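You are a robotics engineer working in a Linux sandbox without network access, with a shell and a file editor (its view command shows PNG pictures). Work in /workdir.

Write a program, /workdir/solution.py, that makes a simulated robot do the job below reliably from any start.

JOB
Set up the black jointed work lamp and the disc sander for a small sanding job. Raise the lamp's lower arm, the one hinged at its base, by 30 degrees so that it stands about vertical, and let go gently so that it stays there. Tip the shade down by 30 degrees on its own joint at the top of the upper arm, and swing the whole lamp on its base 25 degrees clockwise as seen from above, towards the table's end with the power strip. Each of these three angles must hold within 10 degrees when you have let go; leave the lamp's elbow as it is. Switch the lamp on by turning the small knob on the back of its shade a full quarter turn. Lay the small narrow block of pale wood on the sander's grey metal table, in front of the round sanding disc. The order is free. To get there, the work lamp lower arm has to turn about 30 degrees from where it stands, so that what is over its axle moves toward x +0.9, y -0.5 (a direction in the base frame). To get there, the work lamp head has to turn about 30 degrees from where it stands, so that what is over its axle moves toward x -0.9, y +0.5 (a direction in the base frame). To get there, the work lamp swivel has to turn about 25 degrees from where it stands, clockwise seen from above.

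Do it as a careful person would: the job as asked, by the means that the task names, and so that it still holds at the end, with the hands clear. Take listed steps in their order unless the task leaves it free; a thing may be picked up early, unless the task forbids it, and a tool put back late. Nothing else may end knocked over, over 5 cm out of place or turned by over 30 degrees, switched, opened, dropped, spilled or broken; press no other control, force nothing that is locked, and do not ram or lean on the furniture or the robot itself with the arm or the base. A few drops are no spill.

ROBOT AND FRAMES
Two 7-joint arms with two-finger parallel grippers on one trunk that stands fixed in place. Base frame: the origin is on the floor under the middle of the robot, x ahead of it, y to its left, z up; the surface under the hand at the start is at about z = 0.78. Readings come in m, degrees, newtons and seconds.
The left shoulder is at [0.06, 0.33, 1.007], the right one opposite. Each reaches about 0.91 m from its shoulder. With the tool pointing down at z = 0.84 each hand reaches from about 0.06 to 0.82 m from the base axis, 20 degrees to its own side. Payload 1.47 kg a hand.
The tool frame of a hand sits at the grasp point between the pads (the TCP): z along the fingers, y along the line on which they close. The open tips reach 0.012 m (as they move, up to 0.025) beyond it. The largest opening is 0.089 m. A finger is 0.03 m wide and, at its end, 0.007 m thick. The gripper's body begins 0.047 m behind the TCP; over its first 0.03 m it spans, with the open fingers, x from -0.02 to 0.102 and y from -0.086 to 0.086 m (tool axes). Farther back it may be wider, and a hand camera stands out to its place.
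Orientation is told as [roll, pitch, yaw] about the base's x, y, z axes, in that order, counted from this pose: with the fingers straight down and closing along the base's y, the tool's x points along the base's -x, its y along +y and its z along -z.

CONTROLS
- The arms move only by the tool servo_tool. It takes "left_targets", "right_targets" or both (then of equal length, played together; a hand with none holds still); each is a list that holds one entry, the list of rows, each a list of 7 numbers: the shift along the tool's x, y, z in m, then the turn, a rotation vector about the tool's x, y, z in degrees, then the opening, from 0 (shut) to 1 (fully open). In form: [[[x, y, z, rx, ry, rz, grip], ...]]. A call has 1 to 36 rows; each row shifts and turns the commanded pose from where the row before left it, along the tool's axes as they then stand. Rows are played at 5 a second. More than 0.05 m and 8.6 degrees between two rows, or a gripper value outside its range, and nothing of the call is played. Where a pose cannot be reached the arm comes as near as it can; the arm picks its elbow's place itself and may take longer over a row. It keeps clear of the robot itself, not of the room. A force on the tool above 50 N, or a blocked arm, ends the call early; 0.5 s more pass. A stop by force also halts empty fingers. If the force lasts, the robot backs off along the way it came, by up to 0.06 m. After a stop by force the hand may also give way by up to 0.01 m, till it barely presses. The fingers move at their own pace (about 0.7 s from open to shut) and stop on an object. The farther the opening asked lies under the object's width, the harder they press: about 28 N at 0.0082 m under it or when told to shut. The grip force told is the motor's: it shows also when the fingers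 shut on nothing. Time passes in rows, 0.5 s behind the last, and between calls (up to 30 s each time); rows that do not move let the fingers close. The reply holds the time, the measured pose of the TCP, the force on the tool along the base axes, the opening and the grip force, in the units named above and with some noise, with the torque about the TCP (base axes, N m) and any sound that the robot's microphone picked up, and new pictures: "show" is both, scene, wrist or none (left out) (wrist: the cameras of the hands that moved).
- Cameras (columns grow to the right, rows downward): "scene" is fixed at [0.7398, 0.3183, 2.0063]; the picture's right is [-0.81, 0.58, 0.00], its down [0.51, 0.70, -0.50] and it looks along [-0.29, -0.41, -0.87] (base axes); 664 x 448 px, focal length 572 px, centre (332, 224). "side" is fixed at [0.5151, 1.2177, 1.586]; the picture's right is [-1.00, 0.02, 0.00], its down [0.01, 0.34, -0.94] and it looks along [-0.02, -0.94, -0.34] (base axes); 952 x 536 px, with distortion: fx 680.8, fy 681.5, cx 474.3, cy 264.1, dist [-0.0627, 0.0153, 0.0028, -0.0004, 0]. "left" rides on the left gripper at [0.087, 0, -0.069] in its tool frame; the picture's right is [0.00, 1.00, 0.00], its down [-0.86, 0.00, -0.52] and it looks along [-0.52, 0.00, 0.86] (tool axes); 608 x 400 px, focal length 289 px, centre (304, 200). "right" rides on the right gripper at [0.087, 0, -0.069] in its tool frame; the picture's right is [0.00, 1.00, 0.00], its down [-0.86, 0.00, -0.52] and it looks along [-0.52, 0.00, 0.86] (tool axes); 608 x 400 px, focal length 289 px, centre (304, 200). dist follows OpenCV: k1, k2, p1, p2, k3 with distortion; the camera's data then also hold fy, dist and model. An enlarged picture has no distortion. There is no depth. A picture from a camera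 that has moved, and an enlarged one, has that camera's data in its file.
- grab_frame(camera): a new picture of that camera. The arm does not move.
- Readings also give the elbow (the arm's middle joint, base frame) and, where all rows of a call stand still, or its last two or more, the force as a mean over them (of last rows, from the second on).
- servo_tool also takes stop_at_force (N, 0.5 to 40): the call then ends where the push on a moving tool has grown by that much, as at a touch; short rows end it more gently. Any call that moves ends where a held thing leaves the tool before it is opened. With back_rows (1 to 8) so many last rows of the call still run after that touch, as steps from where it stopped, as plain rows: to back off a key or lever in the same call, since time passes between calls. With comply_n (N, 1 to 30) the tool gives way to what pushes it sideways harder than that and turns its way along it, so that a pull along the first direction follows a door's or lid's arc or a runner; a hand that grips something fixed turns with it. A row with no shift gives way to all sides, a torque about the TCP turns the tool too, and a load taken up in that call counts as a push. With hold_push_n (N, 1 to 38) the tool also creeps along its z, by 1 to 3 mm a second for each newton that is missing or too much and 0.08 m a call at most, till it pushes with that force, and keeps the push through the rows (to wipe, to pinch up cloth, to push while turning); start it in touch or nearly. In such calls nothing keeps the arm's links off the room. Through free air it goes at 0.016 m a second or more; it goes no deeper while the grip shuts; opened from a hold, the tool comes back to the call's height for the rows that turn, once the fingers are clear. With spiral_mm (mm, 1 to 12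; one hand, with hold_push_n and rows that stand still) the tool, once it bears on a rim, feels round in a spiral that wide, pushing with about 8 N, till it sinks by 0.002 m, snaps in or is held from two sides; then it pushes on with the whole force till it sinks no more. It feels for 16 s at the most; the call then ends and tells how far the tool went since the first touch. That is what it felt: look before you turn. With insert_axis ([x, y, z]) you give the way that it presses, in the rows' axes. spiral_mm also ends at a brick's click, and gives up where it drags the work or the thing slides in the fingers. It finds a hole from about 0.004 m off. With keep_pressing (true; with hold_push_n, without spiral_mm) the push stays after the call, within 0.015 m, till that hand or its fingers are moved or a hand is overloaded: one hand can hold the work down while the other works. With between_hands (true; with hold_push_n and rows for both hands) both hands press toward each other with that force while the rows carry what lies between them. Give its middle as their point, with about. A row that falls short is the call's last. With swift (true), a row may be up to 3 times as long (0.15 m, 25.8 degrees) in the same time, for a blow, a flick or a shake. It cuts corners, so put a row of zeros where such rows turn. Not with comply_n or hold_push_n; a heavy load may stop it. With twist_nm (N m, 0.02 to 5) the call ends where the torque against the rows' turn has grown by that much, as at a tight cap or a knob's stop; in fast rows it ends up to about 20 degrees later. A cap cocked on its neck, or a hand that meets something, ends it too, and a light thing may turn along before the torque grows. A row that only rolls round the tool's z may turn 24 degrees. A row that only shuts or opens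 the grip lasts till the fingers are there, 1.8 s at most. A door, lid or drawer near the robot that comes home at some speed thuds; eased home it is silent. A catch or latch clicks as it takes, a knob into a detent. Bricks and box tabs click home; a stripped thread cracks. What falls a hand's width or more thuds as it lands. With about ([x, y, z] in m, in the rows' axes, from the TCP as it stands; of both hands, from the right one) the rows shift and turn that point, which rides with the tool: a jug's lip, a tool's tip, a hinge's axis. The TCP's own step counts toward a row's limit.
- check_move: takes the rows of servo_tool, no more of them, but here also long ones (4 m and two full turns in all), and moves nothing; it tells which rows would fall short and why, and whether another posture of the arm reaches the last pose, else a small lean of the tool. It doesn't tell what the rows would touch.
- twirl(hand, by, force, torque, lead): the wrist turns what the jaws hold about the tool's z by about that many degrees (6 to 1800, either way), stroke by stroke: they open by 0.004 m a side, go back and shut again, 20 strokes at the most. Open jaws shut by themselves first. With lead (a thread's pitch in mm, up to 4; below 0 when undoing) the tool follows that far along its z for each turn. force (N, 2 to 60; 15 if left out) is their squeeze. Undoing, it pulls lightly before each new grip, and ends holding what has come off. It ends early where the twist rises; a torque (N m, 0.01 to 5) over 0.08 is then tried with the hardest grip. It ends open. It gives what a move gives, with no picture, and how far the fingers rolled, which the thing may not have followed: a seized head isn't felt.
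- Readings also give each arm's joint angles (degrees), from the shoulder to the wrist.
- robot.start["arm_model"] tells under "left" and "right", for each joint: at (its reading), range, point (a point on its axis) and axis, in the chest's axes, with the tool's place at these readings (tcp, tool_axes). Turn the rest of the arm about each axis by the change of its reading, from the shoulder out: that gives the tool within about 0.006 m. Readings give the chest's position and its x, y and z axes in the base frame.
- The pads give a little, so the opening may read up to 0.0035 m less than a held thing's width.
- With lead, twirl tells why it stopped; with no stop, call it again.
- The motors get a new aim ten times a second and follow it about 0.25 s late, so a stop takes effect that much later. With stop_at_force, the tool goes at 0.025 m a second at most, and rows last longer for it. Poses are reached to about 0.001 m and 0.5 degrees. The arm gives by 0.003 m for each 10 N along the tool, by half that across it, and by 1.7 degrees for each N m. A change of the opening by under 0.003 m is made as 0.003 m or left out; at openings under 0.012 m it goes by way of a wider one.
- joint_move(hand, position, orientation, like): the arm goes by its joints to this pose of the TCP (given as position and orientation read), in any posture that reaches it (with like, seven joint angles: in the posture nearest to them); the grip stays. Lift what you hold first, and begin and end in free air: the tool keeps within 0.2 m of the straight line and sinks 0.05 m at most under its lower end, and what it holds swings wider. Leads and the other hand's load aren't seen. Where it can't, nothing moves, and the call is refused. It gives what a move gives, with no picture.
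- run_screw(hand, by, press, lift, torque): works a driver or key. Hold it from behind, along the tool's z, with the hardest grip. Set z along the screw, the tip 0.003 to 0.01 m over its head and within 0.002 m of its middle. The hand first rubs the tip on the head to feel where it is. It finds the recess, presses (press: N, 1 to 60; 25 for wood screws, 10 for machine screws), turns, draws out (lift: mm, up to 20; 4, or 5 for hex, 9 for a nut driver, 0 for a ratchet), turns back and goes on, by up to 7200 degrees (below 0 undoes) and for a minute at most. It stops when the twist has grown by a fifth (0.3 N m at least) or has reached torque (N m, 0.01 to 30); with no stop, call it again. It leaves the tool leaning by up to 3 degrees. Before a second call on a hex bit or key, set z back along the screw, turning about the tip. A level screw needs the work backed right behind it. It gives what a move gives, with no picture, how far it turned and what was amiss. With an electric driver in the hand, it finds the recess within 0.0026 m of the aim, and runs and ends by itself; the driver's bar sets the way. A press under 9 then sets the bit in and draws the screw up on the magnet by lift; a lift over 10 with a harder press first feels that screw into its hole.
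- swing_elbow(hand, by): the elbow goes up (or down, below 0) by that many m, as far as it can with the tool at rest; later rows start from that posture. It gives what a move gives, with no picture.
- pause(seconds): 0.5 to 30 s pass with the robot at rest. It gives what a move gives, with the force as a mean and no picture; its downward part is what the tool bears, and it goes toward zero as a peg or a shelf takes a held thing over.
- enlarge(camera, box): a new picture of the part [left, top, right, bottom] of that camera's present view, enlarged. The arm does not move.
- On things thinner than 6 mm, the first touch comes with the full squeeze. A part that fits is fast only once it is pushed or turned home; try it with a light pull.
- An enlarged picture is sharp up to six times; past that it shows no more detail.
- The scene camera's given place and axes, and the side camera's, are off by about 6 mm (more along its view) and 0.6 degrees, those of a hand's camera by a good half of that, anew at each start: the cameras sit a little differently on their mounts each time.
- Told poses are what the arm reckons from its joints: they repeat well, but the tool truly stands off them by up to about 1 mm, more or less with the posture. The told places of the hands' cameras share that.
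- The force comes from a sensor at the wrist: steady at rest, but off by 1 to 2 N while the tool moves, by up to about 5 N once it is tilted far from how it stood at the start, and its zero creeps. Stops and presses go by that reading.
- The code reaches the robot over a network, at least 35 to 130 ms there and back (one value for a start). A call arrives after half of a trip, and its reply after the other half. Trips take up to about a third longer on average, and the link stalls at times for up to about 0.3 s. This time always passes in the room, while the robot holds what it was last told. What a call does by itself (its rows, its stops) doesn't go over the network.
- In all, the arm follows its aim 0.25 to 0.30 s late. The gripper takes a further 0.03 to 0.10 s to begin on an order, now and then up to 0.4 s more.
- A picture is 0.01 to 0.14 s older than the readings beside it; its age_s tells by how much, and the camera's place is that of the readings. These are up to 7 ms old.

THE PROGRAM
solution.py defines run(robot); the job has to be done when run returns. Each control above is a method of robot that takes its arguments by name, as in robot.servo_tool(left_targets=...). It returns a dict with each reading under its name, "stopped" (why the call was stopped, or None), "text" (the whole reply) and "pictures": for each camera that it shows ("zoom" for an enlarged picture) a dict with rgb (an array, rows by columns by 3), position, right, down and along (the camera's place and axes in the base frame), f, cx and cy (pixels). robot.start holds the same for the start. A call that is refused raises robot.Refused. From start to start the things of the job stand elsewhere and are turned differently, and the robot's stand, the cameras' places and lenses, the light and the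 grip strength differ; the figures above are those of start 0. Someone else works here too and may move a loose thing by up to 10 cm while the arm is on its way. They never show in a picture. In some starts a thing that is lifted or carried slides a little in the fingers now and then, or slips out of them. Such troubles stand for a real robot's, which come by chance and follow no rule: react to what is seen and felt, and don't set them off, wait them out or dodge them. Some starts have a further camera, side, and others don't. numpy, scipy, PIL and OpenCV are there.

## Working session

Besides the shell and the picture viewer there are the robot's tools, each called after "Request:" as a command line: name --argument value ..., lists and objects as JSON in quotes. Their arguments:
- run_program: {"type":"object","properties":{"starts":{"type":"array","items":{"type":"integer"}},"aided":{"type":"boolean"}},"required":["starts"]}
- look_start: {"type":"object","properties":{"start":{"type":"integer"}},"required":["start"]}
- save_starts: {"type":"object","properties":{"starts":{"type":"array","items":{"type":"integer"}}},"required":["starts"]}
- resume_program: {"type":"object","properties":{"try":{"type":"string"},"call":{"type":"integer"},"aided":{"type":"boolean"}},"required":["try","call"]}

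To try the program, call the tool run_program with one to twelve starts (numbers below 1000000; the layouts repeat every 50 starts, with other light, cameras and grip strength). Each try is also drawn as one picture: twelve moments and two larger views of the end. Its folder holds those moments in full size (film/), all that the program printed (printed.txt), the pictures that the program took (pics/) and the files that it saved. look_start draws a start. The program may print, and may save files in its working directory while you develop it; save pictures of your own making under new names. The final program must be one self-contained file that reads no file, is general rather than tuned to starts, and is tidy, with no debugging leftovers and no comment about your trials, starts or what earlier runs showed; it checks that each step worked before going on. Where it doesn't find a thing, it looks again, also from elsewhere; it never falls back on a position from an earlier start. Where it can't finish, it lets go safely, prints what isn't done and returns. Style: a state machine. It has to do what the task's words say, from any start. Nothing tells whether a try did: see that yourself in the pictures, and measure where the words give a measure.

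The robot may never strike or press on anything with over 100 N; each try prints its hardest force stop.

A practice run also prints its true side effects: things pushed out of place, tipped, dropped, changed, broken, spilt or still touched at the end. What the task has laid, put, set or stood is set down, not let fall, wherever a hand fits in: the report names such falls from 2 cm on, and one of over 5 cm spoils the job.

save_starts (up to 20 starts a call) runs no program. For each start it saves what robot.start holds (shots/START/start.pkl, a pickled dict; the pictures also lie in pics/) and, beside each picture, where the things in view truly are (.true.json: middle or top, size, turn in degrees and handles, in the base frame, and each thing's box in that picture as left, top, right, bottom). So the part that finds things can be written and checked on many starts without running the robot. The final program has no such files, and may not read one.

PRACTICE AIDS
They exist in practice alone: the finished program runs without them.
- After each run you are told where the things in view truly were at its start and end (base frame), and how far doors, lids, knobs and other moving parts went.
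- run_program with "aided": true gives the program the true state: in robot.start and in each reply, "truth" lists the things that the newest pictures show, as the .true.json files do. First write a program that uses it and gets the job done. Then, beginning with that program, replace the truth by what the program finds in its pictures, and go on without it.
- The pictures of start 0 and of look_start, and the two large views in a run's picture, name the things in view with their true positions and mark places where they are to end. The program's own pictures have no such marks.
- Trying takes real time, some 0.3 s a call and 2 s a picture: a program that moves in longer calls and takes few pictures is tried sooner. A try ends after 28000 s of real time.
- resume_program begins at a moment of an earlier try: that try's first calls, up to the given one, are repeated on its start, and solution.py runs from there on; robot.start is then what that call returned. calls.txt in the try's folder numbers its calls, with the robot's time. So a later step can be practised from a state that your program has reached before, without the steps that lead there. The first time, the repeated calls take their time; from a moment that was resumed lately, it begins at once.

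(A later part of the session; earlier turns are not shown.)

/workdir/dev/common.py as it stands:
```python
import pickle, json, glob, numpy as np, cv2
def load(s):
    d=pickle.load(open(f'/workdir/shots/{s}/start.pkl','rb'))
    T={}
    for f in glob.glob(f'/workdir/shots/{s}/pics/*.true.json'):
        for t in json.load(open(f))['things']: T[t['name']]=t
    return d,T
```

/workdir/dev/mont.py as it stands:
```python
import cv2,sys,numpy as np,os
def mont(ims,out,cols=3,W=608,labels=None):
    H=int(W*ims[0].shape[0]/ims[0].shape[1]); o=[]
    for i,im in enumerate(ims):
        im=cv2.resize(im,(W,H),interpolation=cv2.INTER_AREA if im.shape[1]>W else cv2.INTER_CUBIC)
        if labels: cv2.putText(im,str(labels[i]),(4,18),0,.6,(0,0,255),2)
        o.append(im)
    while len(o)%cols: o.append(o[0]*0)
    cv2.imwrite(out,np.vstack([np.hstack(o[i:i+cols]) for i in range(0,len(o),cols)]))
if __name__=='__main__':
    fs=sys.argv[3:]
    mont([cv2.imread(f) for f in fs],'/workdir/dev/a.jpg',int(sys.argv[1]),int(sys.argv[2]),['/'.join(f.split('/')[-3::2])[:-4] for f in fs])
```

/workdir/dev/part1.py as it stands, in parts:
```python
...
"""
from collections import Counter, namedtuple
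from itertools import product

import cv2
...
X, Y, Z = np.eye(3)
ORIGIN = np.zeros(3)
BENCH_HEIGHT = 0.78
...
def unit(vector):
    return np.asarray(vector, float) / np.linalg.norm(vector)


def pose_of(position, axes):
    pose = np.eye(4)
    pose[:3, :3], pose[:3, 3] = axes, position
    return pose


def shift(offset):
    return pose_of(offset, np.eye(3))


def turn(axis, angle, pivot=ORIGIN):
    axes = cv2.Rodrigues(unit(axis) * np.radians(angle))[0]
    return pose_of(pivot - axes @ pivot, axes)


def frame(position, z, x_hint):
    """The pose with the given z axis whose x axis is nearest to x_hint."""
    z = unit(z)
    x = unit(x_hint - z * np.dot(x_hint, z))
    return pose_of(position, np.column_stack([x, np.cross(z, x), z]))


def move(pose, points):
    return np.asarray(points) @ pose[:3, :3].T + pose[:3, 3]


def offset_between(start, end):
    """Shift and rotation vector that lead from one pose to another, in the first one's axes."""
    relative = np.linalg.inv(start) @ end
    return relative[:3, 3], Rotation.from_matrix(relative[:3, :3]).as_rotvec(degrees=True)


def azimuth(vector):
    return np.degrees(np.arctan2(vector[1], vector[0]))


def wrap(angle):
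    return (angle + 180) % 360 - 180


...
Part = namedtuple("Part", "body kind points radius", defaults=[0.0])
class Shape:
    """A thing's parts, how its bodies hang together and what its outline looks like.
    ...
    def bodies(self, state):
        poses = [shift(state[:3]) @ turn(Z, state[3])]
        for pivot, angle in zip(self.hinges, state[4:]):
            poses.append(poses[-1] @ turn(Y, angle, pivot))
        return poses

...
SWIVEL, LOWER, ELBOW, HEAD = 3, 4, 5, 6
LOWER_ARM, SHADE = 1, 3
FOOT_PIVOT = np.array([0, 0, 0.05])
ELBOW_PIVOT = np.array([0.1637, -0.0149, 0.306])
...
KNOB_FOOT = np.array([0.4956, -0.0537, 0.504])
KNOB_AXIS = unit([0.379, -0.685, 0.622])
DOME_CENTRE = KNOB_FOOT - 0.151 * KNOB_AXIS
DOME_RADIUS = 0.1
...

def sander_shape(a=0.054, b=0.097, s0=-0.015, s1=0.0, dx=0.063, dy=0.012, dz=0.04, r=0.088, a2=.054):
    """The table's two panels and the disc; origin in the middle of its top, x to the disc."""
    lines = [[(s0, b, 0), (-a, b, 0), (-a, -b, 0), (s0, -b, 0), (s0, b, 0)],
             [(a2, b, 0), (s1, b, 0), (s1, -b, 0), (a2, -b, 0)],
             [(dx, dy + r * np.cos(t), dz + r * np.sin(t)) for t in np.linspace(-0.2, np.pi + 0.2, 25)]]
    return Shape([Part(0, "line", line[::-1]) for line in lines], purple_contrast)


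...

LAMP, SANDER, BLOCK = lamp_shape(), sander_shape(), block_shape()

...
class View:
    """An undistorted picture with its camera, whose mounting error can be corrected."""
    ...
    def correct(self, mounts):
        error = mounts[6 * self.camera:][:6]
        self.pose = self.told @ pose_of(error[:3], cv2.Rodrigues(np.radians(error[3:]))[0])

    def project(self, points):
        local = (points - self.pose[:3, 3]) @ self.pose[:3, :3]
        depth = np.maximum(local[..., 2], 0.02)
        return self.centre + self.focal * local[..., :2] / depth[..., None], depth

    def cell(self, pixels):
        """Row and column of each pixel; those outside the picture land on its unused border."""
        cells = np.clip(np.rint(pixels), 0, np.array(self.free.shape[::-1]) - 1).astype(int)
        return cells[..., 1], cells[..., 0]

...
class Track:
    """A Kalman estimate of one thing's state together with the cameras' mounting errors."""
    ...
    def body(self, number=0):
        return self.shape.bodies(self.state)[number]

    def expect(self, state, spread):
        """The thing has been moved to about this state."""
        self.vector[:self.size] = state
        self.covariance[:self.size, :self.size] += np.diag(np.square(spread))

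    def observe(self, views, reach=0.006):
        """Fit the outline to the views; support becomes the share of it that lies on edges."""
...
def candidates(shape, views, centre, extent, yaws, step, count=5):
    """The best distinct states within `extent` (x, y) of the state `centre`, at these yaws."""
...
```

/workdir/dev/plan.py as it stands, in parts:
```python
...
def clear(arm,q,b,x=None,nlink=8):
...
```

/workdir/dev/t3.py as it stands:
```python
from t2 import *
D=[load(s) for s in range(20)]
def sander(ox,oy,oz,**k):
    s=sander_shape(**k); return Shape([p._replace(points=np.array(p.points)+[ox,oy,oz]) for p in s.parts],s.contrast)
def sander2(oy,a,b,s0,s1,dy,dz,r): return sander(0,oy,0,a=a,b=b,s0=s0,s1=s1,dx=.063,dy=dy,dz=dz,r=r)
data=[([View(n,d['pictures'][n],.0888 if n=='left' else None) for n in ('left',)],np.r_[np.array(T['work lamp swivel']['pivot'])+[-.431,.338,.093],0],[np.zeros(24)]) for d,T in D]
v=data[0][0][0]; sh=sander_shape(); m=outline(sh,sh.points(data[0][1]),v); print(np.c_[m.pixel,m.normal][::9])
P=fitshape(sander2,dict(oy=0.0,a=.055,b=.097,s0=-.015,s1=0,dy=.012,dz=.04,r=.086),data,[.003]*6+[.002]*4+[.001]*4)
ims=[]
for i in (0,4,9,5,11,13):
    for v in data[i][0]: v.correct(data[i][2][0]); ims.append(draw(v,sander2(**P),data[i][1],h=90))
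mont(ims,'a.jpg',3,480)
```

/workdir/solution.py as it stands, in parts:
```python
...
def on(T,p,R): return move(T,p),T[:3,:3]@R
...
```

View /workdir/dev/a.jpg

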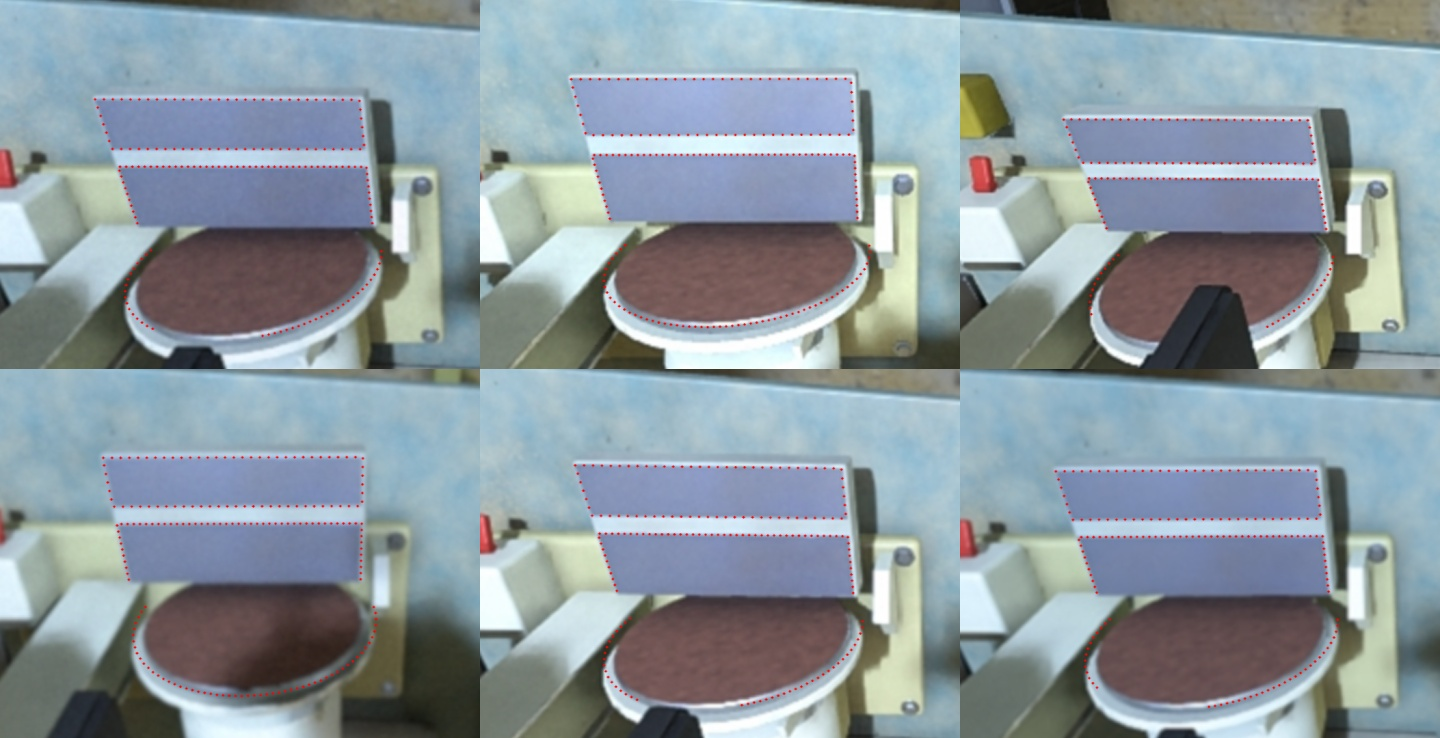

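```bash
cd /workdir/dev; sed -i 's/np.linspace(-0.2, np.pi + 0.2, 25)/np.linspace(np.pi + 0.2, -0.2, 25)/' part1.py; python3 t3.py | grep oy
python3 - <<'E'
import numpy as np
c=np.array([[.0267,-.0166],[.0376,.009],[-.0224,.0147],[-.0367,-.0127]]); a=np.arctan2(*(c[0]-c[3]+c[1]-c[2])[::-1]); print(np.degrees(a)); R=np.array([[np.cos(a),-np.sin(a)],[np.sin(a),np.cos(a)]]); print((c-c.mean(0))@R, c.mean(0))
E
```

```text
{'oy': 0.0004, 'a': 0.0544, 'b': 0.0964, 's0': -0.0156, 's1': -0.0009, 'dy': 0.0122, 'dz': 0.0403, 'r': 0.0848} 0.28568330793804464
-4.448410443107834
[[ 0.02650242 -0.01318415]
 [ 0.03538401  0.01318415]
 [-0.02487734  0.01421329]
 [-0.03700908 -0.01421329]] [ 0.0013 -0.0014]
```

```bash
cd /workdir/dev; python3 - <<'E'
s=open('part1.py').read()
a=s.index('def sander_shape'); b=s.index('LAMP, SANDER, BLOCK =')
s=s[:a]+'''def sander_shape():
    """The table's two panels and the disc; origin in the middle of its top, x to the disc."""
    front, back, side = -0.0544, 0.054, 0.0965
    slot_front, slot_back = -0.0156, -0.001
    panels = [[(slot_front, side), (slot_front, -side), (front, -side), (front, side), (slot_front, side)],
              [(back, -side), (slot_back, -side), (slot_back, side), (back, side)]]
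    disc = [(0.063, 0.012 + 0.085 * np.cos(angle), 0.04 + 0.085 * np.sin(angle))
            for angle in np.linspace(-0.2, np.pi + 0.2, 25)]
    lines = [[(x, y, 0) for x, y in panel] for panel in panels] + [disc]
    return Shape([Part(0, "line", line) for line in lines], purple_contrast)


BLOCK_WIDTH, BLOCK_HEIGHT = 0.0274, 0.025


def block_shape():
    """A prism with slanted ends; origin in the middle of its underside, x along it."""
    corners = [(side * x, side * BLOCK_WIDTH / 2, z)
               for side in (-1, 1) for x in (0.0362, -0.0257) for z in (0, BLOCK_HEIGHT)]
    return Shape([Part(0, "solid", corners)], warm_contrast)


'''+s[b:]
s+='''

def find(shape, views, centre, extent, yaws, step, spread, cameras_from=None):
    """Tracks fitted from the best candidates, the best supported first."""
    tracks = [Track(shape, state, spread, cameras_from)
              for state in candidates(shape, views, centre, extent, yaws, step)]
    for track in tracks:
        track.observe(views, step)
    return sorted(tracks, key=lambda track: -track.support)


def top_colour(block, view):
    """Median features on the block's top face."""
    view.correct(block.mounts)
    spots = [(x, y, BLOCK_HEIGHT) for x in np.linspace(-0.02, 0.02, 7) for y in (-0.007, 0, 0.007)]
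    return np.median(view.features[view.cell(view.project(move(block.body(), spots))[0])], axis=0)
'''
open('part1.py','w').write(s)
E
cat > t4.py <<'E'
from t2 import *
for s in map(int,sys.argv[2:]):
    d,T=load(s); t=time.time()
    if sys.argv[1]=='s':
        views=[View('left',d['pictures']['left'],.0888)]; tr=np.r_[np.array(T['work lamp swivel']['pivot'])+[-.431,.338,.093],0]
        K=find(SANDER,views,np.array([.45,.15,.873,0]),(.15,.25),np.arange(-24,25,3),.004,[.02,.02,.008,4]); k=K[0]
        print(s,'%.1f'%(time.time()-t),[(round(float(k.support),2),int(1000*np.linalg.norm(k.state[:2]-tr[:2]))) for k in K],((k.state-tr)*[1000,1000,1000,1]).round(1))
    else:
        views=[View('right',d['pictures']['right'],.0888)]; tr=np.r_[T['wood scrap']['centre'][:2],.78,T['wood scrap']['yaw']-4.4]
        K=find(BLOCK,views,np.array([.48,-.38,.78,0]),(.2,.32),np.arange(0,180,10),.004,[.01,.01,.002,10]); k=K[0]; e=k.state-tr; e[3]=wrap(2*e[3])/2
        print(s,'%.1f'%(time.time()-t),[(round(float(k.support),2),int(1000*np.linalg.norm(k.state[:2]-tr[:2])),'%.2f %.2f'%tuple(top_colour(k,views[0])[1:])) for k in K[:4]],(e*[1000,1000,1000,1]).round(1))
E
export OMP_NUM_THREADS=1; python3 t4.py s $(seq 0 19) > o1 & python3 t4.py b $(seq 0 19) > o2; wait; cat o1 o2
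```

```text
0 1.4 [(0.97, 4), (0.6, 35), (0.52, 47), (0.47, 50), (0.34, 179)] [-3.7 -2.3  2.2 -0.2]
1 1.4 [(0.99, 1), (0.5, 52), (0.42, 65), (0.32, 257), (0.32, 179)] [ 1.  -0.6 -2.1 -0.4]
2 1.4 [(0.97, 2), (0.53, 40), (0.49, 51), (0.32, 262), (0.28, 173)] [ 1.4 -2.5 -0.3  0.1]
3 1.4 [(0.97, 4), (0.58, 36), (0.49, 46), (0.49, 41), (0.37, 66)] [-3.7 -2.4  2.4 -0.3]
4 1.4 [(0.98, 4), (0.51, 45), (0.33, 251), (0.24, 167), (0.21, 98)] [-3.9 -1.6  2.3  0.1]
5 1.4 [(0.95, 3), (0.67, 13), (0.42, 52), (0.31, 238), (0.23, 255)] [ 1.6  3.1 -4.9  0.5]
6 1.4 [(0.96, 3), (0.51, 46), (0.48, 54), (0.32, 260), (0.26, 141)] [1.3 2.8 0.3 0.2]
7 1.4 [(0.99, 4), (0.62, 39), (0.53, 53), (0.53, 36), (0.38, 68)] [ 2.5  3.3  1.5 -0.1]
8 1.3 [(0.97, 7), (0.69, 14), (0.5, 42), (0.44, 60), (0.33, 239)] [ 7.8  1.5 -5.6  0. ]
9 1.3 [(0.98, 3), (0.7, 22), (0.56, 56), (0.51, 56), (0.51, 66)] [ 3.7  0.1 -2.9 -0.3]
10 1.2 [(0.96, 3), (0.96, 3), (0.75, 221), (0.59, 219), (0.42, 50)] [-0.9  3.2  6.8 -0. ]
11 1.3 [(0.98, 9), (0.7, 12), (0.61, 36), (0.49, 43), (0.37, 64)] [-9.  -0.8  4.  -0.8]
12 1.4 [(0.97, 5), (0.97, 5), (0.5, 45), (0.23, 230), (0.23, 162)] [-2.5 -4.5  4.4 -0. ]
13 1.3 [(0.98, 7), (0.61, 38), (0.51, 33), (0.51, 58), (0.45, 60)] [6.8 2.4 2.2 0.2]
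14 1.3 [(0.96, 4), (0.31, 250), (0.22, 94), (0.21, 175), (0.21, 139)] [ 0.1  4.3  0.7 -0.3]
15 1.3 [(0.96, 7), (0.57, 33), (0.48, 52), (0.35, 71), (0.27, 162)] [ 6.  -4.  -5.5 -0.4]
16 1.3 [(0.98, 2), (0.59, 35), (0.5, 53), (0.48, 41), (0.32, 163)] [ 1.1 -2.3 -0.1 -0.3]
17 1.4 [(0.98, 4), (0.62, 35), (0.52, 56), (0.48, 47), (0.37, 73)] [ 4.9  0.  -0.7  0.1]
18 1.3 [(0.98, 4), (0.64, 40), (0.53, 49), (0.5, 38), (0.4, 64)] [-0.6  4.1  2.7 -0.2]
19 1.3 [(0.98, 1), (0.73, 9), (0.5, 49), (0.45, 51), (0.33, 60)] [-1.2 -1.3 -0.1 -0. ]
0 0.6 [(0.95, 4, '0.31 0.09'), (0.5, 131, '0.72 0.37'), (0.48, 134, '0.68 0.35'), (0.48, 219, '0.48 0.10')] [-4.2  2.2 -0.4  0.8]
1 0.6 [(0.95, 5, '0.33 0.07'), (0.51, 173, '0.44 0.08'), (0.48, 154, '0.43 0.08'), (0.48, 250, '0.69 0.32')] [-5.2 -0.9  0.1 -2.1]
2 0.6 [(0.92, 3, '0.30 0.08'), (0.5, 200, '0.41 0.09'), (0.48, 214, '0.42 0.10'), (0.47, 307, '0.67 0.33')] [-0.7  3.8 -0.1  1. ]
3 0.6 [(0.93, 3, '0.30 0.08'), (0.51, 277, '0.65 0.33'), (0.48, 282, '0.70 0.36'), (0.46, 303, '0.71 0.36')] [ 3.8 -0.6 -0.3  0.9]
4 0.6 [(0.93, 1, '0.28 0.07'), (0.46, 255, '0.40 0.08'), (0.45, 74, '0.69 0.34'), (0.44, 102, '0.77 0.38')] [ 1.4  1.1 -0.1 -1.2]
5 0.6 [(0.95, 4, '0.20 0.11'), (0.52, 232, '0.55 0.35'), (0.48, 131, '0.26 0.11'), (0.44, 159, '0.27 0.10')] [-4.2 -1.6 -0.6  1. ]
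6 0.6 [(0.95, 10, '0.36 0.08'), (0.5, 333, '0.71 0.32'), (0.48, 111, '0.44 0.08'), (0.46, 360, '0.75 0.35')] [-10.6   1.7  -0.7   0.8]
7 0.6 [(0.94, 3, '0.27 0.08'), (0.51, 345, '0.66 0.33'), (0.49, 240, '0.47 0.09'), (0.45, 262, '0.40 0.10')] [-3.1  0.7  0.5  0.2]
8 0.6 [(0.9, 7, '0.42 0.08'), (0.53, 244, '0.74 0.33'), (0.5, 142, '0.44 0.08'), (0.5, 183, '0.46 0.08')] [ 5.6 -5.  -0.7  0.2]
9 0.6 [(0.9, 0, '0.28 0.07'), (0.51, 257, '0.43 0.08'), (0.5, 158, '0.65 0.33'), (0.49, 217, '0.39 0.09')] [ 0.2 -0.9 -0.1  0.1]
10 0.6 [(0.93, 2, '0.38 0.09'), (0.91, 2, '0.38 0.09'), (0.56, 131, '0.77 0.13'), (0.46, 106, '0.88 0.38')] [ 2.4  1.5 -0.1 -1. ]
11 0.6 [(0.95, 8, '0.41 0.08'), (0.52, 292, '0.71 0.34'), (0.51, 296, '0.76 0.36'), (0.49, 201, '0.47 0.08')] [ 8.  -0.9 -0.5  0.1]
12 0.6 [(0.94, 2, '0.37 0.08'), (0.47, 204, '0.46 0.08'), (0.47, 195, '0.78 0.35'), (0.45, 192, '0.74 0.33')] [ 2.5  0.1 -0.6 -0. ]
13 0.6 [(0.91, 5, '0.17 0.11'), (0.55, 229, '0.55 0.37'), (0.52, 248, '0.54 0.36'), (0.49, 276, '0.59 0.39')] [ 4.6 -2.6 -0.1  0.1]
14 0.6 [(0.93, 3, '0.27 0.08'), (0.49, 207, '0.39 0.09'), (0.48, 199, '0.37 0.09'), (0.46, 253, '0.37 0.08')] [ 1.6 -3.   0.9  1.1]
15 0.6 [(0.95, 7, '0.34 0.08'), (0.5, 140, '0.49 0.09'), (0.48, 135, '0.77 0.36'), (0.48, 138, '0.71 0.34')] [-3.6 -6.1 -0.2 -0. ]
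16 0.6 [(0.9, 2, '0.32 0.06'), (0.5, 225, '0.74 0.33'), (0.47, 224, '0.50 0.07'), (0.45, 212, '0.69 0.32')] [2.1 0.5 0.  0.4]
17 0.6 [(0.95, 7, '0.35 0.09'), (0.51, 124, '0.72 0.34'), (0.46, 154, '0.46 0.10'), (0.46, 146, '0.46 0.09')] [ 7.2  0.2 -0.5  0.1]
18 0.6 [(0.9, 4, '0.34 0.07'), (0.46, 122, '0.71 0.32'), (0.46, 223, '0.49 0.08'), (0.45, 208, '0.46 0.09')] [-1.1 -4.8  0.2 -3.2]
19 0.6 [(0.93, 9, '0.31 0.10'), (0.51, 142, '0.69 0.35'), (0.5, 135, '0.39 0.10'), (0.5, 151, '0.40 0.10')] [ 0.2 -9.1 -0.4  0.7]
```

```bash
cd /workdir/dev; python3 - <<'E'
s=open('part1.py').read()
s=s[:s.index('\n\ndef find(')]
s+='''

def best_fit(tracks, views, reach, least_support):
    """The track that fits the views best, or None if even that one fits badly."""
    for track in tracks:
        track.observe(views, reach)
    best = max(tracks, key=lambda track: track.support)
    return best if best.support >= least_support else None
'''
s=s.replace("from collections import Counter, namedtuple\n","from collections import Counter, namedtuple\nfrom copy import deepcopy\n")
open('part1.py','w').write(s)
E
cat > part2.py <<'E'


# ---------------------------------------------------------------------------------------- arms

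FINGERS_DOWN = frame(ORIGIN, -Z, -X)
FULL_OPENING = 0.089
TIP_LENGTH = 0.025


class Trouble(Exception):
    """A step did not go as planned."""


class Hand:
    """One arm: its latest readings, its kinematics and its moves."""

    def __init__(self, robot, side):
        self.robot, self.side = robot, side
        self.grip = 1.0
        self.engaged = False
        self.note(robot.start)
        self.home = self.joints
        model = robot.start["arm_model"][side]
        chest = pose_of(robot.start["chest position"], np.transpose(robot.start["chest axes"]))
        self.zero = np.array(model["at"])
        self.limits = np.transpose(model["range"]) + [[3], [-3]]
        self.pivots = move(chest, model["point"])
        self.axes = model["axis"] @ chest[:3, :3].T
        self.tool = chest @ frame(model["tcp"], model["tool_axes"][2], np.array(model["tool_axes"][0]))

    def note(self, reply):
        def reading(name):
            return np.array(reply[f"{self.side}_{name}"])

        axes = Rotation.from_euler("xyz", reading("orientation"), degrees=True).as_matrix()
        self.pose = pose_of(reading("position"), axes) @ FINGERS_DOWN
        self.force, self.joints = reading("ft_force"), reading("joint angles")
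        self.twist = reading("wrist_torque") @ self.pose[:3, 2]
        self.opening = float(reading("opening"))

    def look(self):
        return View(self.side, self.robot.grab_frame(camera=self.side)["pictures"][self.side], self.opening)

    def forward(self, joints):
        """The tool's pose at these joint angles, and its Jacobian."""
        link, pivots, axes = np.eye(4), [], []
        for pivot, axis, angle in zip(self.pivots, self.axes, joints - self.zero):
            pivots.append(move(link, pivot))
            axes.append(link[:3, :3] @ axis)
            link = link @ turn(axis, angle, pivot)
        pose = link @ self.tool
        return pose, np.hstack([np.cross(axes, pose[:3, 3] - pivots), 0.3 * np.array(axes)]).T

    def posture(self, pose, like):
        """Joint angles near `like` that reach the pose, or None."""
        joints = np.clip(like, *self.limits)
        for count in range(160):
            if count < 100:
                joints = joints + 0.05 * (np.clip(like, *self.limits) - joints)
            now, jacobian = self.forward(joints)
            offset, rotation = offset_between(now, pose)
            error = np.r_[now[:3, :3] @ offset, 0.3 * now[:3, :3] @ np.radians(rotation)]
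            free = np.ones(7, bool)
            for _ in range(2):
                usable = jacobian * free
                change = np.degrees(usable.T @ np.linalg.solve(usable @ usable.T + 2e-4 * np.eye(6), error))
                free &= np.where(change > 0, joints < self.limits[1] - 0.01, joints > self.limits[0] + 0.01)
            joints = np.clip(joints + change * min(1, 8 / (np.abs(change).max() + 1e-9)), *self.limits)
        return joints if np.linalg.norm(error) < 0.002 else None

    def travel(self, goal):
        """Change posture in hops short enough for the joints to move evenly."""
        if goal is None:
            raise Trouble(f"the {self.side} hand cannot reach there")
        hops = int(np.ceil(np.abs(goal - self.joints).max() / 40 - 0.05))
        for joints in np.linspace(self.joints, goal, hops + 1)[1:]:
            pose = self.forward(joints)[0]
            orientation = Rotation.from_matrix((pose @ FINGERS_DOWN)[:3, :3]).as_euler("xyz", degrees=True)
            reply = self.robot.joint_move(hand=self.side, position=pose[:3, 3].tolist(),
                                          orientation=orientation.tolist(), like=joints.tolist())
            self.note(reply)
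            if reply["stopped"] or np.abs(self.joints - joints)[:4].max() > 30:
                raise Trouble(reply["stopped"] or f"the {self.side} arm took another posture")

    def follow(self, poses, step=0.03, swing=7.0, **options):
        """Go through the poses in rows of at most step and swing; tell why it ended early, if so."""
        rows, last = [], self.pose
        for pose in poses:
            offset, rotation = offset_between(last, pose)
            count = int(max(np.linalg.norm(offset) / step, np.linalg.norm(rotation) / swing)) + 1
            for done in np.arange(count) / count:
                ahead = Rotation.from_rotvec(-rotation * done, degrees=True).apply(offset)
                rows.append([*(ahead / count).tolist(), *(rotation / count).tolist(), self.grip])
            last = pose
        return self.play(rows, **options)

    def play(self, rows, **options):
        for first in range(0, len(rows), 36):
            reply = self.robot.servo_tool(**{f"{self.side}_targets": [rows[first:first + 36]]}, **options)
            self.note(reply)
            if reply["stopped"]:
                return reply["stopped"]
        return None

    def go(self, *poses, within=0.012, **options):
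        """Go through the poses and make sure that the hand got there."""
        stopped = self.follow(poses, **options)
        offset, rotation = offset_between(self.pose, poses[-1])
        if stopped or np.linalg.norm(offset) > within or np.linalg.norm(rotation) > 6:
            raise Trouble(stopped or f"the {self.side} hand fell short")

    def rest(self, opening=None):
        """Stand still for steady readings, with the fingers set to an opening if one is given."""
        if opening is not None:
            self.grip = min(opening / FULL_OPENING, 1.0)
        self.play([[0, 0, 0, 0, 0, 0, self.grip]] * 4)

    def withdraw(self, distance):
        self.follow([self.pose @ shift(-distance * Z)], step=0.02)
        self.engaged = False


# ----------------------------------------------------------------------------------------- job

LAMP_CHANGE = np.array([0, 0, 0, -25.0, -30.0, 0, 30.0])
LAMP_TOLERANCE, LAMP_AIM = 10.0, 5.0
LOWER_WHILE_TIPPING = -12.0
JOINT_STEPS = {SWIVEL: "swing the lamp by 25 degrees", LOWER: "raise the lower arm by 30 degrees",
               ELBOW: "leave the elbow as it is", HEAD: "tip the shade by 30 degrees"}
SWITCH_STEP, BLOCK_STEP = "switch the lamp on", "lay the block on the sander's table"

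# Postures of the right arm with its camera on top: viewing the lamp, and elbow up over the sander.
VIEWING_POSTURE = np.array([68.0, -77, -42, 114, -9, 49, -34])
STEERING_POSTURE = np.array([25.0, 52, -40, 98, -35, -82, 14])

# Room that the sander takes up, as boxes in its own frame, and the gripper's outermost points.
SANDER_BOXES = np.array([[(0.06, -0.265, -0.1), (0.3, 0.115, 0.062)],
                         [(0.085, -0.2, -0.1), (0.2, -0.1, 0.245)],
                         [(0.04, -0.165, 0.165), (0.09, -0.148, 0.185)],
                         [(0.06, -0.09, -0.1), (0.3, 0.115, 0.14)],
                         [(-0.005, -0.25, -0.1), (0.1, -0.19, -0.008)],
                         [(-0.058, -0.1, -0.1), (0.058, 0.1, -0.01)]])
GRIPPER_POINTS = np.array([(x, side * y, z) for side in (-1, 1) for x, y, z in (
    (0.102, 0.04, -0.047), (0.06, 0.04, -0.047), (0.02, 0.086, -0.047), (-0.02, 0.086, -0.047),
    (-0.04, 0.04, -0.1), (0.015, 0.036, 0.02), (-0.015, 0.036, 0.02))])
BLOCK_OPENING = 0.052


class Job:
    """The state machine. Each state does one step, checks it and returns the next state."""

    def __init__(self, robot):
        self.robot = robot
        self.left, self.right = Hand(robot, "left"), Hand(robot, "right")
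        self.lamp = self.sander = self.block = self.lamp_goal = None
        self.free_force = np.zeros(3)
        self.way_back = []
        self.carrying = False
        self.lean = 0
        self.visits = Counter()
        self.undone = {SWITCH_STEP, BLOCK_STEP, *(JOINT_STEPS[joint] for joint in (SWIVEL, LOWER, HEAD))}

    def run(self):
        after_trouble = {
            self.take_arm: self.check_lamp, self.swing_lamp: self.check_lamp,
            self.tip_shade: self.check_lamp, self.raise_arm: self.check_lamp,
            self.pick_block: self.find_block, self.place_block: self.find_block}
        state = self.survey
        while state and self.visits[state] < 5:
            self.visits[state] += 1
            try:
                state = state()
            except (Trouble, self.robot.Refused) as trouble:
                print(f"{state.__name__}: {trouble}")
                self.let_go()
                state = after_trouble.get(state, state)
        self.let_go()
        print("Not done: " + "; ".join(sorted(self.undone)) if self.undone else "The job is done.")

    def let_go(self):
        """Put the block back if it is still held, open the hands and draw them clear."""
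        if self.carrying and self.holds_block():
            self.retrace()
            self.set_down(self.right.pose[2, 3] - self.grasp_height() - self.block.state[2])
        self.carrying = False
        for hand, opening in ((self.left, 0.04), (self.right, FULL_OPENING)):
            if hand.engaged:
                hand.rest(BLOCK_OPENING if hand is self.right and self.block else opening)
                hand.withdraw(0.07)

    # Finding things

    def room_views(self):
        return [View(camera, self.robot.grab_frame(camera=camera)["pictures"][camera])
                for camera in ("scene", "side") if camera in self.robot.start["pictures"]]

    def survey(self):
        """Find lamp and sander; each further visit looks from a different place."""
        retry = self.visits[self.survey] - 1
        if retry:
            self.right.travel(VIEWING_POSTURE + [10 * (-1) ** retry, 0, 0, 0, 0, 0, 0])
            start = self.left.forward(self.left.home)[0]
            self.left.go(shift([-0.02 * retry, 0, 0.02]) @ start @ turn(Z, -12 * retry))
        left, right = self.left.look(), self.right.look()
        if self.lamp is None:
            views = self.room_views() + [left, right]
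            states = candidates(LAMP, views, np.array([0.85, -0.2, BENCH_HEIGHT, 0, 0, 0, 0]),
                                (0.16, 0.32), range(120, 181, 3), 0.008)
            tracks = [Track(LAMP, state, [0.02, 0.02, 0.004, 4, 1, 1, 1]) for state in states]
            self.lamp = best_fit(tracks, views, 0.008, 0.65)
            if self.lamp is None:
                raise Trouble("the lamp is not to be seen")
        states = candidates(SANDER, [left], np.array([0.45, 0.15, BENCH_HEIGHT + 0.093, 0]),
                            (0.15, 0.25), range(-24, 25, 3), 0.004)
        tracks = [Track(SANDER, state, [0.02, 0.02, 0.004, 4], self.lamp) for state in states]
        self.sander = best_fit(tracks, [left], 0.004, 0.8)
        if self.sander is None:
            raise Trouble("the sander's table is not to be seen")
        return self.switch_on

    def watch_lamp(self, views, expected=None):
        """Update the lamp's state from new views, after a move that should have led to `expected`."""
        before = self.lamp.state
        if expected is None:
            guesses, spread, reach = [before], [0, 0, 0, 0.2, 0.1, 0.1, 0.2], 0.006
        else:
            nudges = 7 * np.eye(7)[[SWIVEL, LOWER, HEAD]]
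            guesses = [expected, before, (expected + before) / 2, *(expected + nudges), *(expected - nudges)]
            spread, reach = [0, 0, 0, 4, 3, 1, 4], 0.01
        tracks = [deepcopy(self.lamp) for _ in guesses]
        for track, guess in zip(tracks, guesses):
            track.expect(guess, spread)
        best = best_fit(tracks, views, reach, 0.5)
        if best is None:
            raise Trouble("the lamp is not where it should be")
        self.lamp = best

    def lamp_error(self):
        return self.lamp.state - self.lamp_goal

    # The switch

    def at_knob(self, distance, roll):
        """The left hand's pose on the knob's axis; at roll -90 its camera is on top."""
        facing = frame(KNOB_FOOT + distance * KNOB_AXIS, -KNOB_AXIS, np.cross(Z, KNOB_AXIS))
        return self.lamp.body(SHADE) @ facing @ turn(Z, roll)

    def switch_on(self):
        """Turn the knob to its stop. Views at two rolls take out the camera's mounting error."""
        hand = self.left
        hand.grip = 1.0
        for distance, roll in ((0.09, 0), (0.07, -90)):
            hand.go(self.at_knob(distance, roll))
            hand.rest()
            self.watch_lamp([hand.look()])
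        if self.lamp_goal is None:
            self.lamp_goal = self.lamp.state + LAMP_CHANGE
        hand.rest(0.04)
        hand.engaged = True
        hand.go(self.at_knob(0.03, -90), within=0.004, stop_at_force=5)
        hand.rest(0)
        if not 0.008 < hand.opening < 0.022:
            raise Trouble("the knob is not between the fingers")
        held = hand.pose
        hand.go(held @ turn(Z, 88), swing=5)
        hand.follow([held @ turn(Z, 108)], swing=1.5, twist_nm=0.12)
        hand.rest()
        twist = hand.twist
        hand.rest(0.04)
        if hand.twist - twist < 0.07:
            raise Trouble("the knob's stop was not felt")
        self.undone.discard(SWITCH_STEP)
        hand.withdraw(0.05)
        hand.go(shift([-0.05, 0.09, 0]) @ self.at_knob(0.08, -70))
        return self.take_arm

    # The lamp's joints

    def arm_grasp(self):
        """The right hand's pose round both bars of the lower arm, turned away from the sander."""
        along = unit(ELBOW_PIVOT - FOOT_PIVOT)
        aside = np.clip(133.6 - self.lamp.state[SWIVEL], -15, 0)
        grasp = turn(along, aside, FOOT_PIVOT) @ frame(FOOT_PIVOT + 0.22 * along, -Y, along)
        return self.lamp.body(LOWER_ARM) @ grasp @ turn(Y, -3) @ shift(-0.005 * Z)

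    def arm_standoff(self):
        return self.arm_grasp() @ shift([0.07, 0, -0.19]) @ turn(Y, -15)

    def take_arm(self):
        hand = self.right
        hand.travel(VIEWING_POSTURE)
        self.watch_lamp(self.room_views() + [hand.look()], self.lamp.state)
        hand.travel(hand.posture(self.arm_standoff(), STEERING_POSTURE))
        self.watch_lamp([hand.look()])
        hand.engaged = True
        hand.go(self.arm_grasp() @ shift(-0.06 * Z))
        hand.go(self.arm_grasp(), stop_at_force=6)
        hand.rest()
        self.free_force = hand.force
        hand.rest(0)
        if not 0.022 < hand.opening < 0.045:
            raise Trouble("the lamp's arm is not between the fingers")
        return self.swing_lamp if self.lamp_error()[HEAD] < -LAMP_AIM else self.raise_arm

    def steer(self, *waypoints):
        """Lead the held lamp through (swivel, lower arm) offsets from its goal, then ease off.

        Every short call starts from the measured pose, which makes up for the arm's give.
        """
        hand, state = self.right, self.lamp.state
        hold = np.linalg.inv(self.lamp.body(LOWER_ARM)) @ hand.pose
        path = []
        for offsets in waypoints:
            goal = state.copy()
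            goal[[SWIVEL, LOWER]] = self.lamp_goal[[SWIVEL, LOWER]] + offsets
            path += list(np.linspace(state, goal, int(np.abs(goal - state).max() / 4) + 2)[1:])
            state = goal
        reached = self.lamp.state
        try:
            for reached in path + [state]:
                hand.go(LAMP.bodies(reached)[LOWER_ARM] @ hold, within=0.04, step=0.006, swing=1.5)
        finally:
            self.lamp.expect(reached, np.zeros(7))
        for _ in range(4):
            load = hand.force - self.free_force
            if np.linalg.norm(load) > 4:
                hand.follow([shift(0.0004 * load) @ hand.pose], step=0.004)
        self.watch_lamp(self.room_views() + [self.left.look()], state)

    def swing_lamp(self):
        """Swing the lamp, lifting the shade over the sander but keeping it in the left hand's reach."""
        lower = LOWER_WHILE_TIPPING - LAMP_CHANGE[LOWER]
        self.steer((0.6 * self.lamp_error()[SWIVEL], lower), (0, lower))
        if np.abs(self.lamp_error()[[SWIVEL, LOWER]] - (0, lower)).max() > LAMP_TOLERANCE:
            raise Trouble("the lamp did not follow the hand")
        return self.tip_shade

    def tip_shade(self):
        """Push the dome round its hinge with shut fingertips, aiming at the elbow to spare it."""
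        hand, state = self.left, self.lamp.state
        outward = unit((DOME_CENTRE - ELBOW_PIVOT) * [1, 0, 1])
        spot = DOME_CENTRE + DOME_RADIUS * outward
        direction = self.lamp.body(SHADE - 1)[:3, :3] @ -outward
        states = np.tile(state, (11, 1))
        states[:, HEAD] = np.linspace(state[HEAD], self.lamp_goal[HEAD], 11)
        arc = [frame(move(LAMP.bodies(each)[SHADE], spot) - TIP_LENGTH * direction, direction, Z)
               for each in states]
        hand.grip = 0.0
        hand.go(arc[0] @ shift(-0.07 * Z), arc[0] @ shift(-0.02 * Z))
        hand.engaged = True
        hand.go(*arc, step=0.004, within=0.02, stop_at_force=35)
        hand.withdraw(0.09)
        hand.rest(FULL_OPENING)
        self.watch_lamp(self.room_views() + [hand.look()], states[-1])
        return self.tip_shade if self.lamp_error()[HEAD] < -LAMP_AIM else self.raise_arm

    def raise_arm(self):
        for _ in range(3):
            self.steer((0, 0))
            if np.abs(self.lamp_error()[[SWIVEL, LOWER]]).max() < 2:
                break
        self.right.rest(FULL_OPENING)
        self.right.withdraw(0.07)
        return self.check_lamp

    def check_lamp(self):
        """With both hands off the lamp, measure its angles and take hold again if one is off."""
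        hand = self.right
        if np.abs(hand.joints - VIEWING_POSTURE).max() > 30:
            if np.linalg.norm(hand.pose[:3, 3] - self.arm_grasp()[:3, 3]) < 0.15:
                hand.go(self.arm_standoff(), within=0.04)
        hand.travel(VIEWING_POSTURE + [-8 * (self.visits[self.check_lamp] % 2), 0, 0, 0, 0, 0, 0])
        self.watch_lamp(self.room_views() + [self.left.look(), hand.look()], self.lamp.state)
        error = self.lamp_error()
        for joint, step in JOINT_STEPS.items():
            (self.undone.add if abs(error[joint]) > LAMP_TOLERANCE else self.undone.discard)(step)
        if max(abs(error[SWIVEL]), abs(error[LOWER]), -error[HEAD]) > LAMP_AIM:
            if self.visits[self.check_lamp] < 3 or np.abs(error[[SWIVEL, LOWER]]).max() > LAMP_TOLERANCE:
                return self.take_arm
        return self.make_room

    def make_room(self):
        """Turn the left arm aside, so that the right one can work over the sander's table."""
        self.left.travel(self.left.home + [45, 0, 0, 0, 0, 0, 0])
        leans = (lean for lean in (0, 10, 20) if self.downward_posture(
            shift([0.01, 0.01, 0]) @ self.over_table(0, 0, 0.055, lean=lean)) is not None)
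        self.lean = next(leans, 25)
        return self.find_block

    # The block

    def over_table(self, x, y, height, yaw=0, lean=None):
        """A pose with the fingers down, placed in the frame of the sander's table."""
        lean = self.lean if lean is None else lean
        return self.sander.body() @ shift([x, y, height]) @ turn(Z, yaw) @ turn(Y, -lean) @ FINGERS_DOWN

    def wrist_angle(self, pose):
        """The right arm's last joint when it reaches the pose from straight above."""
        return wrap(azimuth(pose[:3, 3] - self.right.pivots[0]) - azimuth(pose[:3, 1]) - 90)

    def downward_posture(self, pose):
        bearing = azimuth(pose[:3, 3] - self.right.pivots[0])
        return self.right.posture(pose, np.array([bearing, 15, 0, 80, 0, 80, self.wrist_angle(pose)]))

    def grasp_height(self):
        """How high over the block's underside the fingertips just clear what it lies on."""
        return TIP_LENGTH + 0.003 + 0.015 * np.sin(np.radians(self.lean))

    def holds_block(self):
        self.right.rest()
        return 0.018 < self.right.opening < 0.04

    def retrace(self):
        """Go back the way that the right hand came past the sander."""
        while self.way_back:
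            self.right.follow([self.way_back.pop()])

    def look_for_block(self, view, centre, extent, known=None):
        states = candidates(BLOCK, [view], np.r_[centre, 0], extent, range(0, 180, 10), 0.004)
        if known is not None:
            states.append(known.state)
        tracks = [Track(BLOCK, state, [0.01, 0.01, 0.002, 10], self.lamp) for state in states]
        return best_fit(tracks, [view], 0.004, 0.7)

    def find_block(self):
        """Look over the bench; failing that from beside the sander, then from farther out."""
        hand = self.right
        self.retrace()
        overview = self.over_table(-0.04, -0.48, 0.27, yaw=-20, lean=0)
        hand.travel(self.downward_posture(overview))
        hand.rest(FULL_OPENING)
        self.way_back = [overview]
        table = self.sander.state[:3]
        for pose in (overview, self.over_table(-0.05, -0.17, 0.16, lean=0),
                     self.over_table(-0.05, -0.62, 0.22, yaw=-50, lean=0)):
            hand.go(overview, pose, within=0.04)
            view = hand.look()
            below = np.r_[pose[:2, 3] + 0.05 * X[:2], self.lamp.state[2]]
            self.block = (self.look_for_block(view, below, (0.24, 0.32))
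                          or self.look_for_block(view, table, (0.04, 0.12)))
            if self.block:
                break
        else:
            raise Trouble("the block is not to be seen")
        return self.finish if self.block_in_place() else self.pick_block

    def block_grasp(self):
        """The pose across the block's middle that keeps the gripper off the sander."""
        options = []
        for yaw in (0, 180):
            pose = (self.block.body() @ shift(self.grasp_height() * Z) @ turn(Z, yaw)
                    @ turn(Y, -self.lean) @ FINGERS_DOWN)
            points = move(np.linalg.inv(self.sander.body()) @ pose, GRIPPER_POINTS)[:, None]
            gaps = np.maximum(SANDER_BOXES[:, 0] - points, points - SANDER_BOXES[:, 1]).clip(0)
            room, wrist = np.linalg.norm(gaps, axis=2).min(), self.wrist_angle(pose)
            if room > 0.003 and abs(wrist) < 168:
                options.append((min(room, 0.04) - 0.00002 * wrist, pose))
        if not options:
            raise Trouble("there is no room to grasp the block")
        return max(options, key=lambda option: option[0])[1]

    def pick_block(self):
        """Come down on the block in stages, looking at each in case it has been moved."""
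        hand = self.right
        self.retrace()
        overview = hand.pose
        grasp = self.block_grasp()
        hand.travel(np.r_[hand.joints[:6], self.wrist_angle(grasp)])
        self.way_back = [pose_of(overview[:3, 3], hand.pose[:3, :3])]
        hand.grip = BLOCK_OPENING / FULL_OPENING
        heights = [0.11, 0.05]
        for _ in range(5):
            hand.go(shift(heights[0] * Z) @ grasp, within=0.03)
            hand.rest()
            self.block = self.look_for_block(hand.look(), self.block.state[:3], (0.12, 0.12), self.block)
            if self.block is None:
                raise Trouble("the block has gone")
            last, grasp = grasp, self.block_grasp()
            offset, rotation = offset_between(last, grasp)
            if np.linalg.norm(rotation) > 60:
                return self.pick_block
            heights = heights[1:] if np.linalg.norm(offset) < 0.015 else [0.11, 0.05]
            if not heights:
                break
        else:
            raise Trouble("the block does not stay in one place")
        hand.engaged = True
        hand.go(shift(0.035 * Z) @ grasp)
        hand.go(grasp, within=0.005, stop_at_force=6)
        hand.rest(0)
        self.carrying = True
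        self.way_back = []
        hand.go(shift(0.05 * Z) @ grasp, step=0.015)
        if not self.holds_block():
            raise Trouble("the block is not between the fingers")
        return self.place_block

    def set_down(self, gap):
        """Lower the held block, expected this high over a surface, until it touches."""
        hand = self.right
        start = hand.pose
        return bool(gap > 0.025 and hand.follow([shift((0.02 - gap) * Z) @ start], stop_at_force=4)
                    or hand.follow([shift(-(gap + 0.015) * Z) @ start], step=0.0012, stop_at_force=3))

    def place_block(self):
        """Carry the block round the front of the sander and lay it in the middle of its table."""
        hand, gap = self.right, 0.025
        height = self.grasp_height() + gap
        place = self.over_table(0, 0, height)
        side = move(np.linalg.inv(self.sander.body()), hand.pose[:3, 3])[1]
        if side < -0.3:
            entry = self.over_table(-0.035, min(side, -0.39), height, yaw=-15)
            hand.go(pose_of(entry[:3, 3], hand.pose[:3, :3]))
            hand.travel(self.downward_posture(entry))
        else:
            hand.go(shift((place[2, 3] - hand.pose[2, 3]) * Z) @ hand.pose)
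        self.way_back = [shift(0.03 * Z) @ self.over_table(-0.035, -0.39, height, yaw=-15)]
        hand.go(self.over_table(-0.035, max(side, -0.09), height), place, within=0.02)
        self.way_back.append(self.over_table(-0.035, -0.09, height + 0.03))
        if not self.set_down(gap) or not self.holds_block():
            raise Trouble("the block did not come down on the table")
        self.carrying = False
        hand.rest(BLOCK_OPENING)
        hand.engaged = False
        hand.go(shift(0.01 * Z) @ place, self.over_table(-0.03, -0.04, 0.13), within=0.04, step=0.015)
        hand.rest(FULL_OPENING)
        self.block = self.look_for_block(hand.look(), self.sander.state[:3], (0.04, 0.12))
        return self.finish if self.block and self.block_in_place() else self.find_block

    def block_in_place(self):
        offset = move(np.linalg.inv(self.sander.body()), self.block.state[:3])
        return np.all(np.abs(offset) < [0.025, 0.04, 0.015])

    def finish(self):
        self.undone.discard(BLOCK_STEP)
        self.retrace()
        self.right.travel(self.right.home)
        return None


def run(robot):
    Job(robot).run()
E
cat > dbg.py <<'E'


# ---- development logging
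np.set_printoptions(precision=3, suppress=True, linewidth=200)
_truth = {}
def _wrap_robot(robot):
    for n in ('servo_tool', 'joint_move', 'grab_frame'):
        def mk(f, n):
            def g(**k):
                r = f(**k)
                for x in r.get('truth') or []: _truth[x['name']] = x
                if n != 'grab_frame':
                    s = k.get('hand') or [a[:-8] for a in k if a.endswith('_targets')][0]
                    extra = {a: b for a, b in r.items() if 'sound' in a or 'leant' in a or 'hear' in a}
                    print('   .', n[:2], s[0], 't', r['t'], np.array(r[s + '_position']), 'F', r[s + '_ft_force'], 'T', r[s + '_wrist_torque'], 'o', r[s + '_opening'], np.round(r[s + '_joint angles']).astype(int), (r['stopped'] or '')[:110], extra or '')
                return r
            return g
        setattr(robot, n, mk(getattr(robot, n), n))
def _tl(): return [_truth.get('work lamp ' + n, {}).get('now') for n in ('swivel', 'lower arm', 'upper arm', 'head', 'switch')]
def _log(name):
    f = getattr(Job, name)
    def g(self, *a, **k):
        if name not in ('watch_lamp', 'look_for_block'): print('==', name)
        r = f(self, *a, **k)
        if name == 'watch_lamp': print('  lamp', self.lamp.state - [0, 0, 0, 126.6, 0, 0, 0], 'sup %.2f' % self.lamp.support, 'knob', move(self.lamp.body(SHADE), KNOB_FOOT), 'TRUE', _tl(), _truth.get('work lamp switch', {}).get('pivot'))
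        if name == 'look_for_block': print('  block', r and (r.state, round(float(r.support), 2)), _truth.get('wood scrap', {}).get('centre'))
        if name == 'survey': print('  lamp', self.lamp.state, round(self.lamp.support, 2), 'sander', self.sander.state, round(self.sander.support, 2))
        return r
    g.__name__ = name; setattr(Job, name, g)
for _n in 'survey switch_on take_arm swing_lamp tip_shade raise_arm check_lamp make_room find_block pick_block place_block finish watch_lamp look_for_block'.split(): _log(_n)
def run(robot):
    import io, contextlib, sys
    buf = io.StringIO()
    class R: pass
    r = R(); r.start = robot.start; r.Refused = robot.Refused
    for n in ('servo_tool', 'joint_move', 'grab_frame'): setattr(r, n, getattr(robot, n))
    _wrap_robot(r)
    try:
        with contextlib.redirect_stdout(buf): Job(r).run()
    finally:
        open('log.txt', 'w').write(buf.getvalue())
        print('\n'.join(l for l in buf.getvalue().splitlines() if not l.startswith((' ', '=='))))
E
cat part1.py part2.py dbg.py > ../solution.py; cd ..; python3 -c "import solution"
```

```text
(no output)
```

Request:
run_program --starts '[0]' --aided true

```text
start 0: the program ran to its end; ended at 135 s after 79 calls; force stops 0; side effects: none; picture: runs/008_start0/film.png
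truly, at the start (base frame, m): work lamp lower arm middle [0.778, -0.126, 0.997], turned to 0.0 degrees (shut -35.0, open 10.0); work lamp head middle [0.471, 0.056, 1.24], turned to 0.0 degrees (shut -40.0, open 40.0); work lamp swivel middle [0.865, -0.19, 0.824], turned to 22.0 degrees (shut -46.0, open 40.0); work lamp switch middle [0.47, 0.122, 1.29], turned to 0.0 degrees (shut 0.0, open 90.0); wood scrap middle [0.512, -0.256, 0.793], turned 86.0 degrees; disc sander table middle [0.434, 0.148, 0.859], turned to 0.0 degrees (shut 0.0, open 22.0); disc sander disc middle [0.503, 0.16, 0.913], turned to 0.0 degrees (shut 0.0, open 360.0); work lamp upper arm middle [0.616, -0.033, 1.224], turned to 0.0 degrees (shut -40.0, open 15.0); power strip switch middle [0.415, 0.528, 0.838], turned to 36.0 degrees (shut 0.0, open 36.0)
truly, at the end (base frame, m): work lamp lower arm middle [0.779, -0.126, 0.998], turned to -0.3 degrees (shut -35.0, open 10.0); work lamp head middle [0.476, 0.057, 1.237], turned to 2.6 degrees (shut -40.0, open 40.0); work lamp swivel middle [0.865, -0.19, 0.824], turned to 21.5 degrees (shut -46.0, open 40.0); work lamp switch middle [0.475, 0.125, 1.286], turned to 88.7 degrees (shut 0.0, open 90.0); wood scrap middle [0.512, -0.256, 0.793], turned 86.0 degrees; disc sander table middle [0.434, 0.148, 0.859], turned to 0.0 degrees (shut 0.0, open 22.0); work lamp upper arm middle [0.619, -0.031, 1.225], turned to 0.1 degrees (shut -40.0, open 15.0); disc sander disc middle [0.503, 0.16, 0.913], turned to 0.0 degrees (shut 0.0, open 360.0)
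truly, parts that move: work lamp lower arm turns from -35 (shut) to 10 (open) degrees: 0 at the start, -0.3 to 0 on the way, -0.3 at the end; work lamp head turns from -40 (shut) to 40 (open) degrees: 0 at the start, 0 to 2.6 on the way, 2.6 at the end; work lamp swivel turns from -46 (shut) to 40 (open) degrees: 22 at the start, 21.5 to 22 on the way, 21.5 at the end; work lamp switch turns from 0 (shut) to 90 (open) degrees: 0 at the start, 0 to 90 on the way, 88.7 at the end; disc sander table turns from 0 (shut) to 22 (open) degrees: 0 at the start, 0 to 0 on the way, 0 at the end; disc sander disc turns from 0 (shut) to 360 (open) degrees: 0 at the start, 0 to 0 on the way, 0 at the end; work lamp upper arm turns from -40 (shut) to 15 (open) degrees: 0 at the start, 0 to 0.1 on the way, 0.1 at the end; power strip switch turns from 0 (shut) to 36 (open) degrees: 36 at the start, 36 to 36 on the way, 36 at the end
switch_on: the knob's stop was not felt
switch_on: the knob's stop was not felt
switch_on: the knob's stop was not felt
switch_on: the knob's stop was not felt
switch_on: the knob's stop was not felt
Not done: lay the block on the sander's table; raise the lower arm by 30 degrees; swing the lamp by 25 degrees; switch the lamp on; tip the shade by 30 degrees
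```

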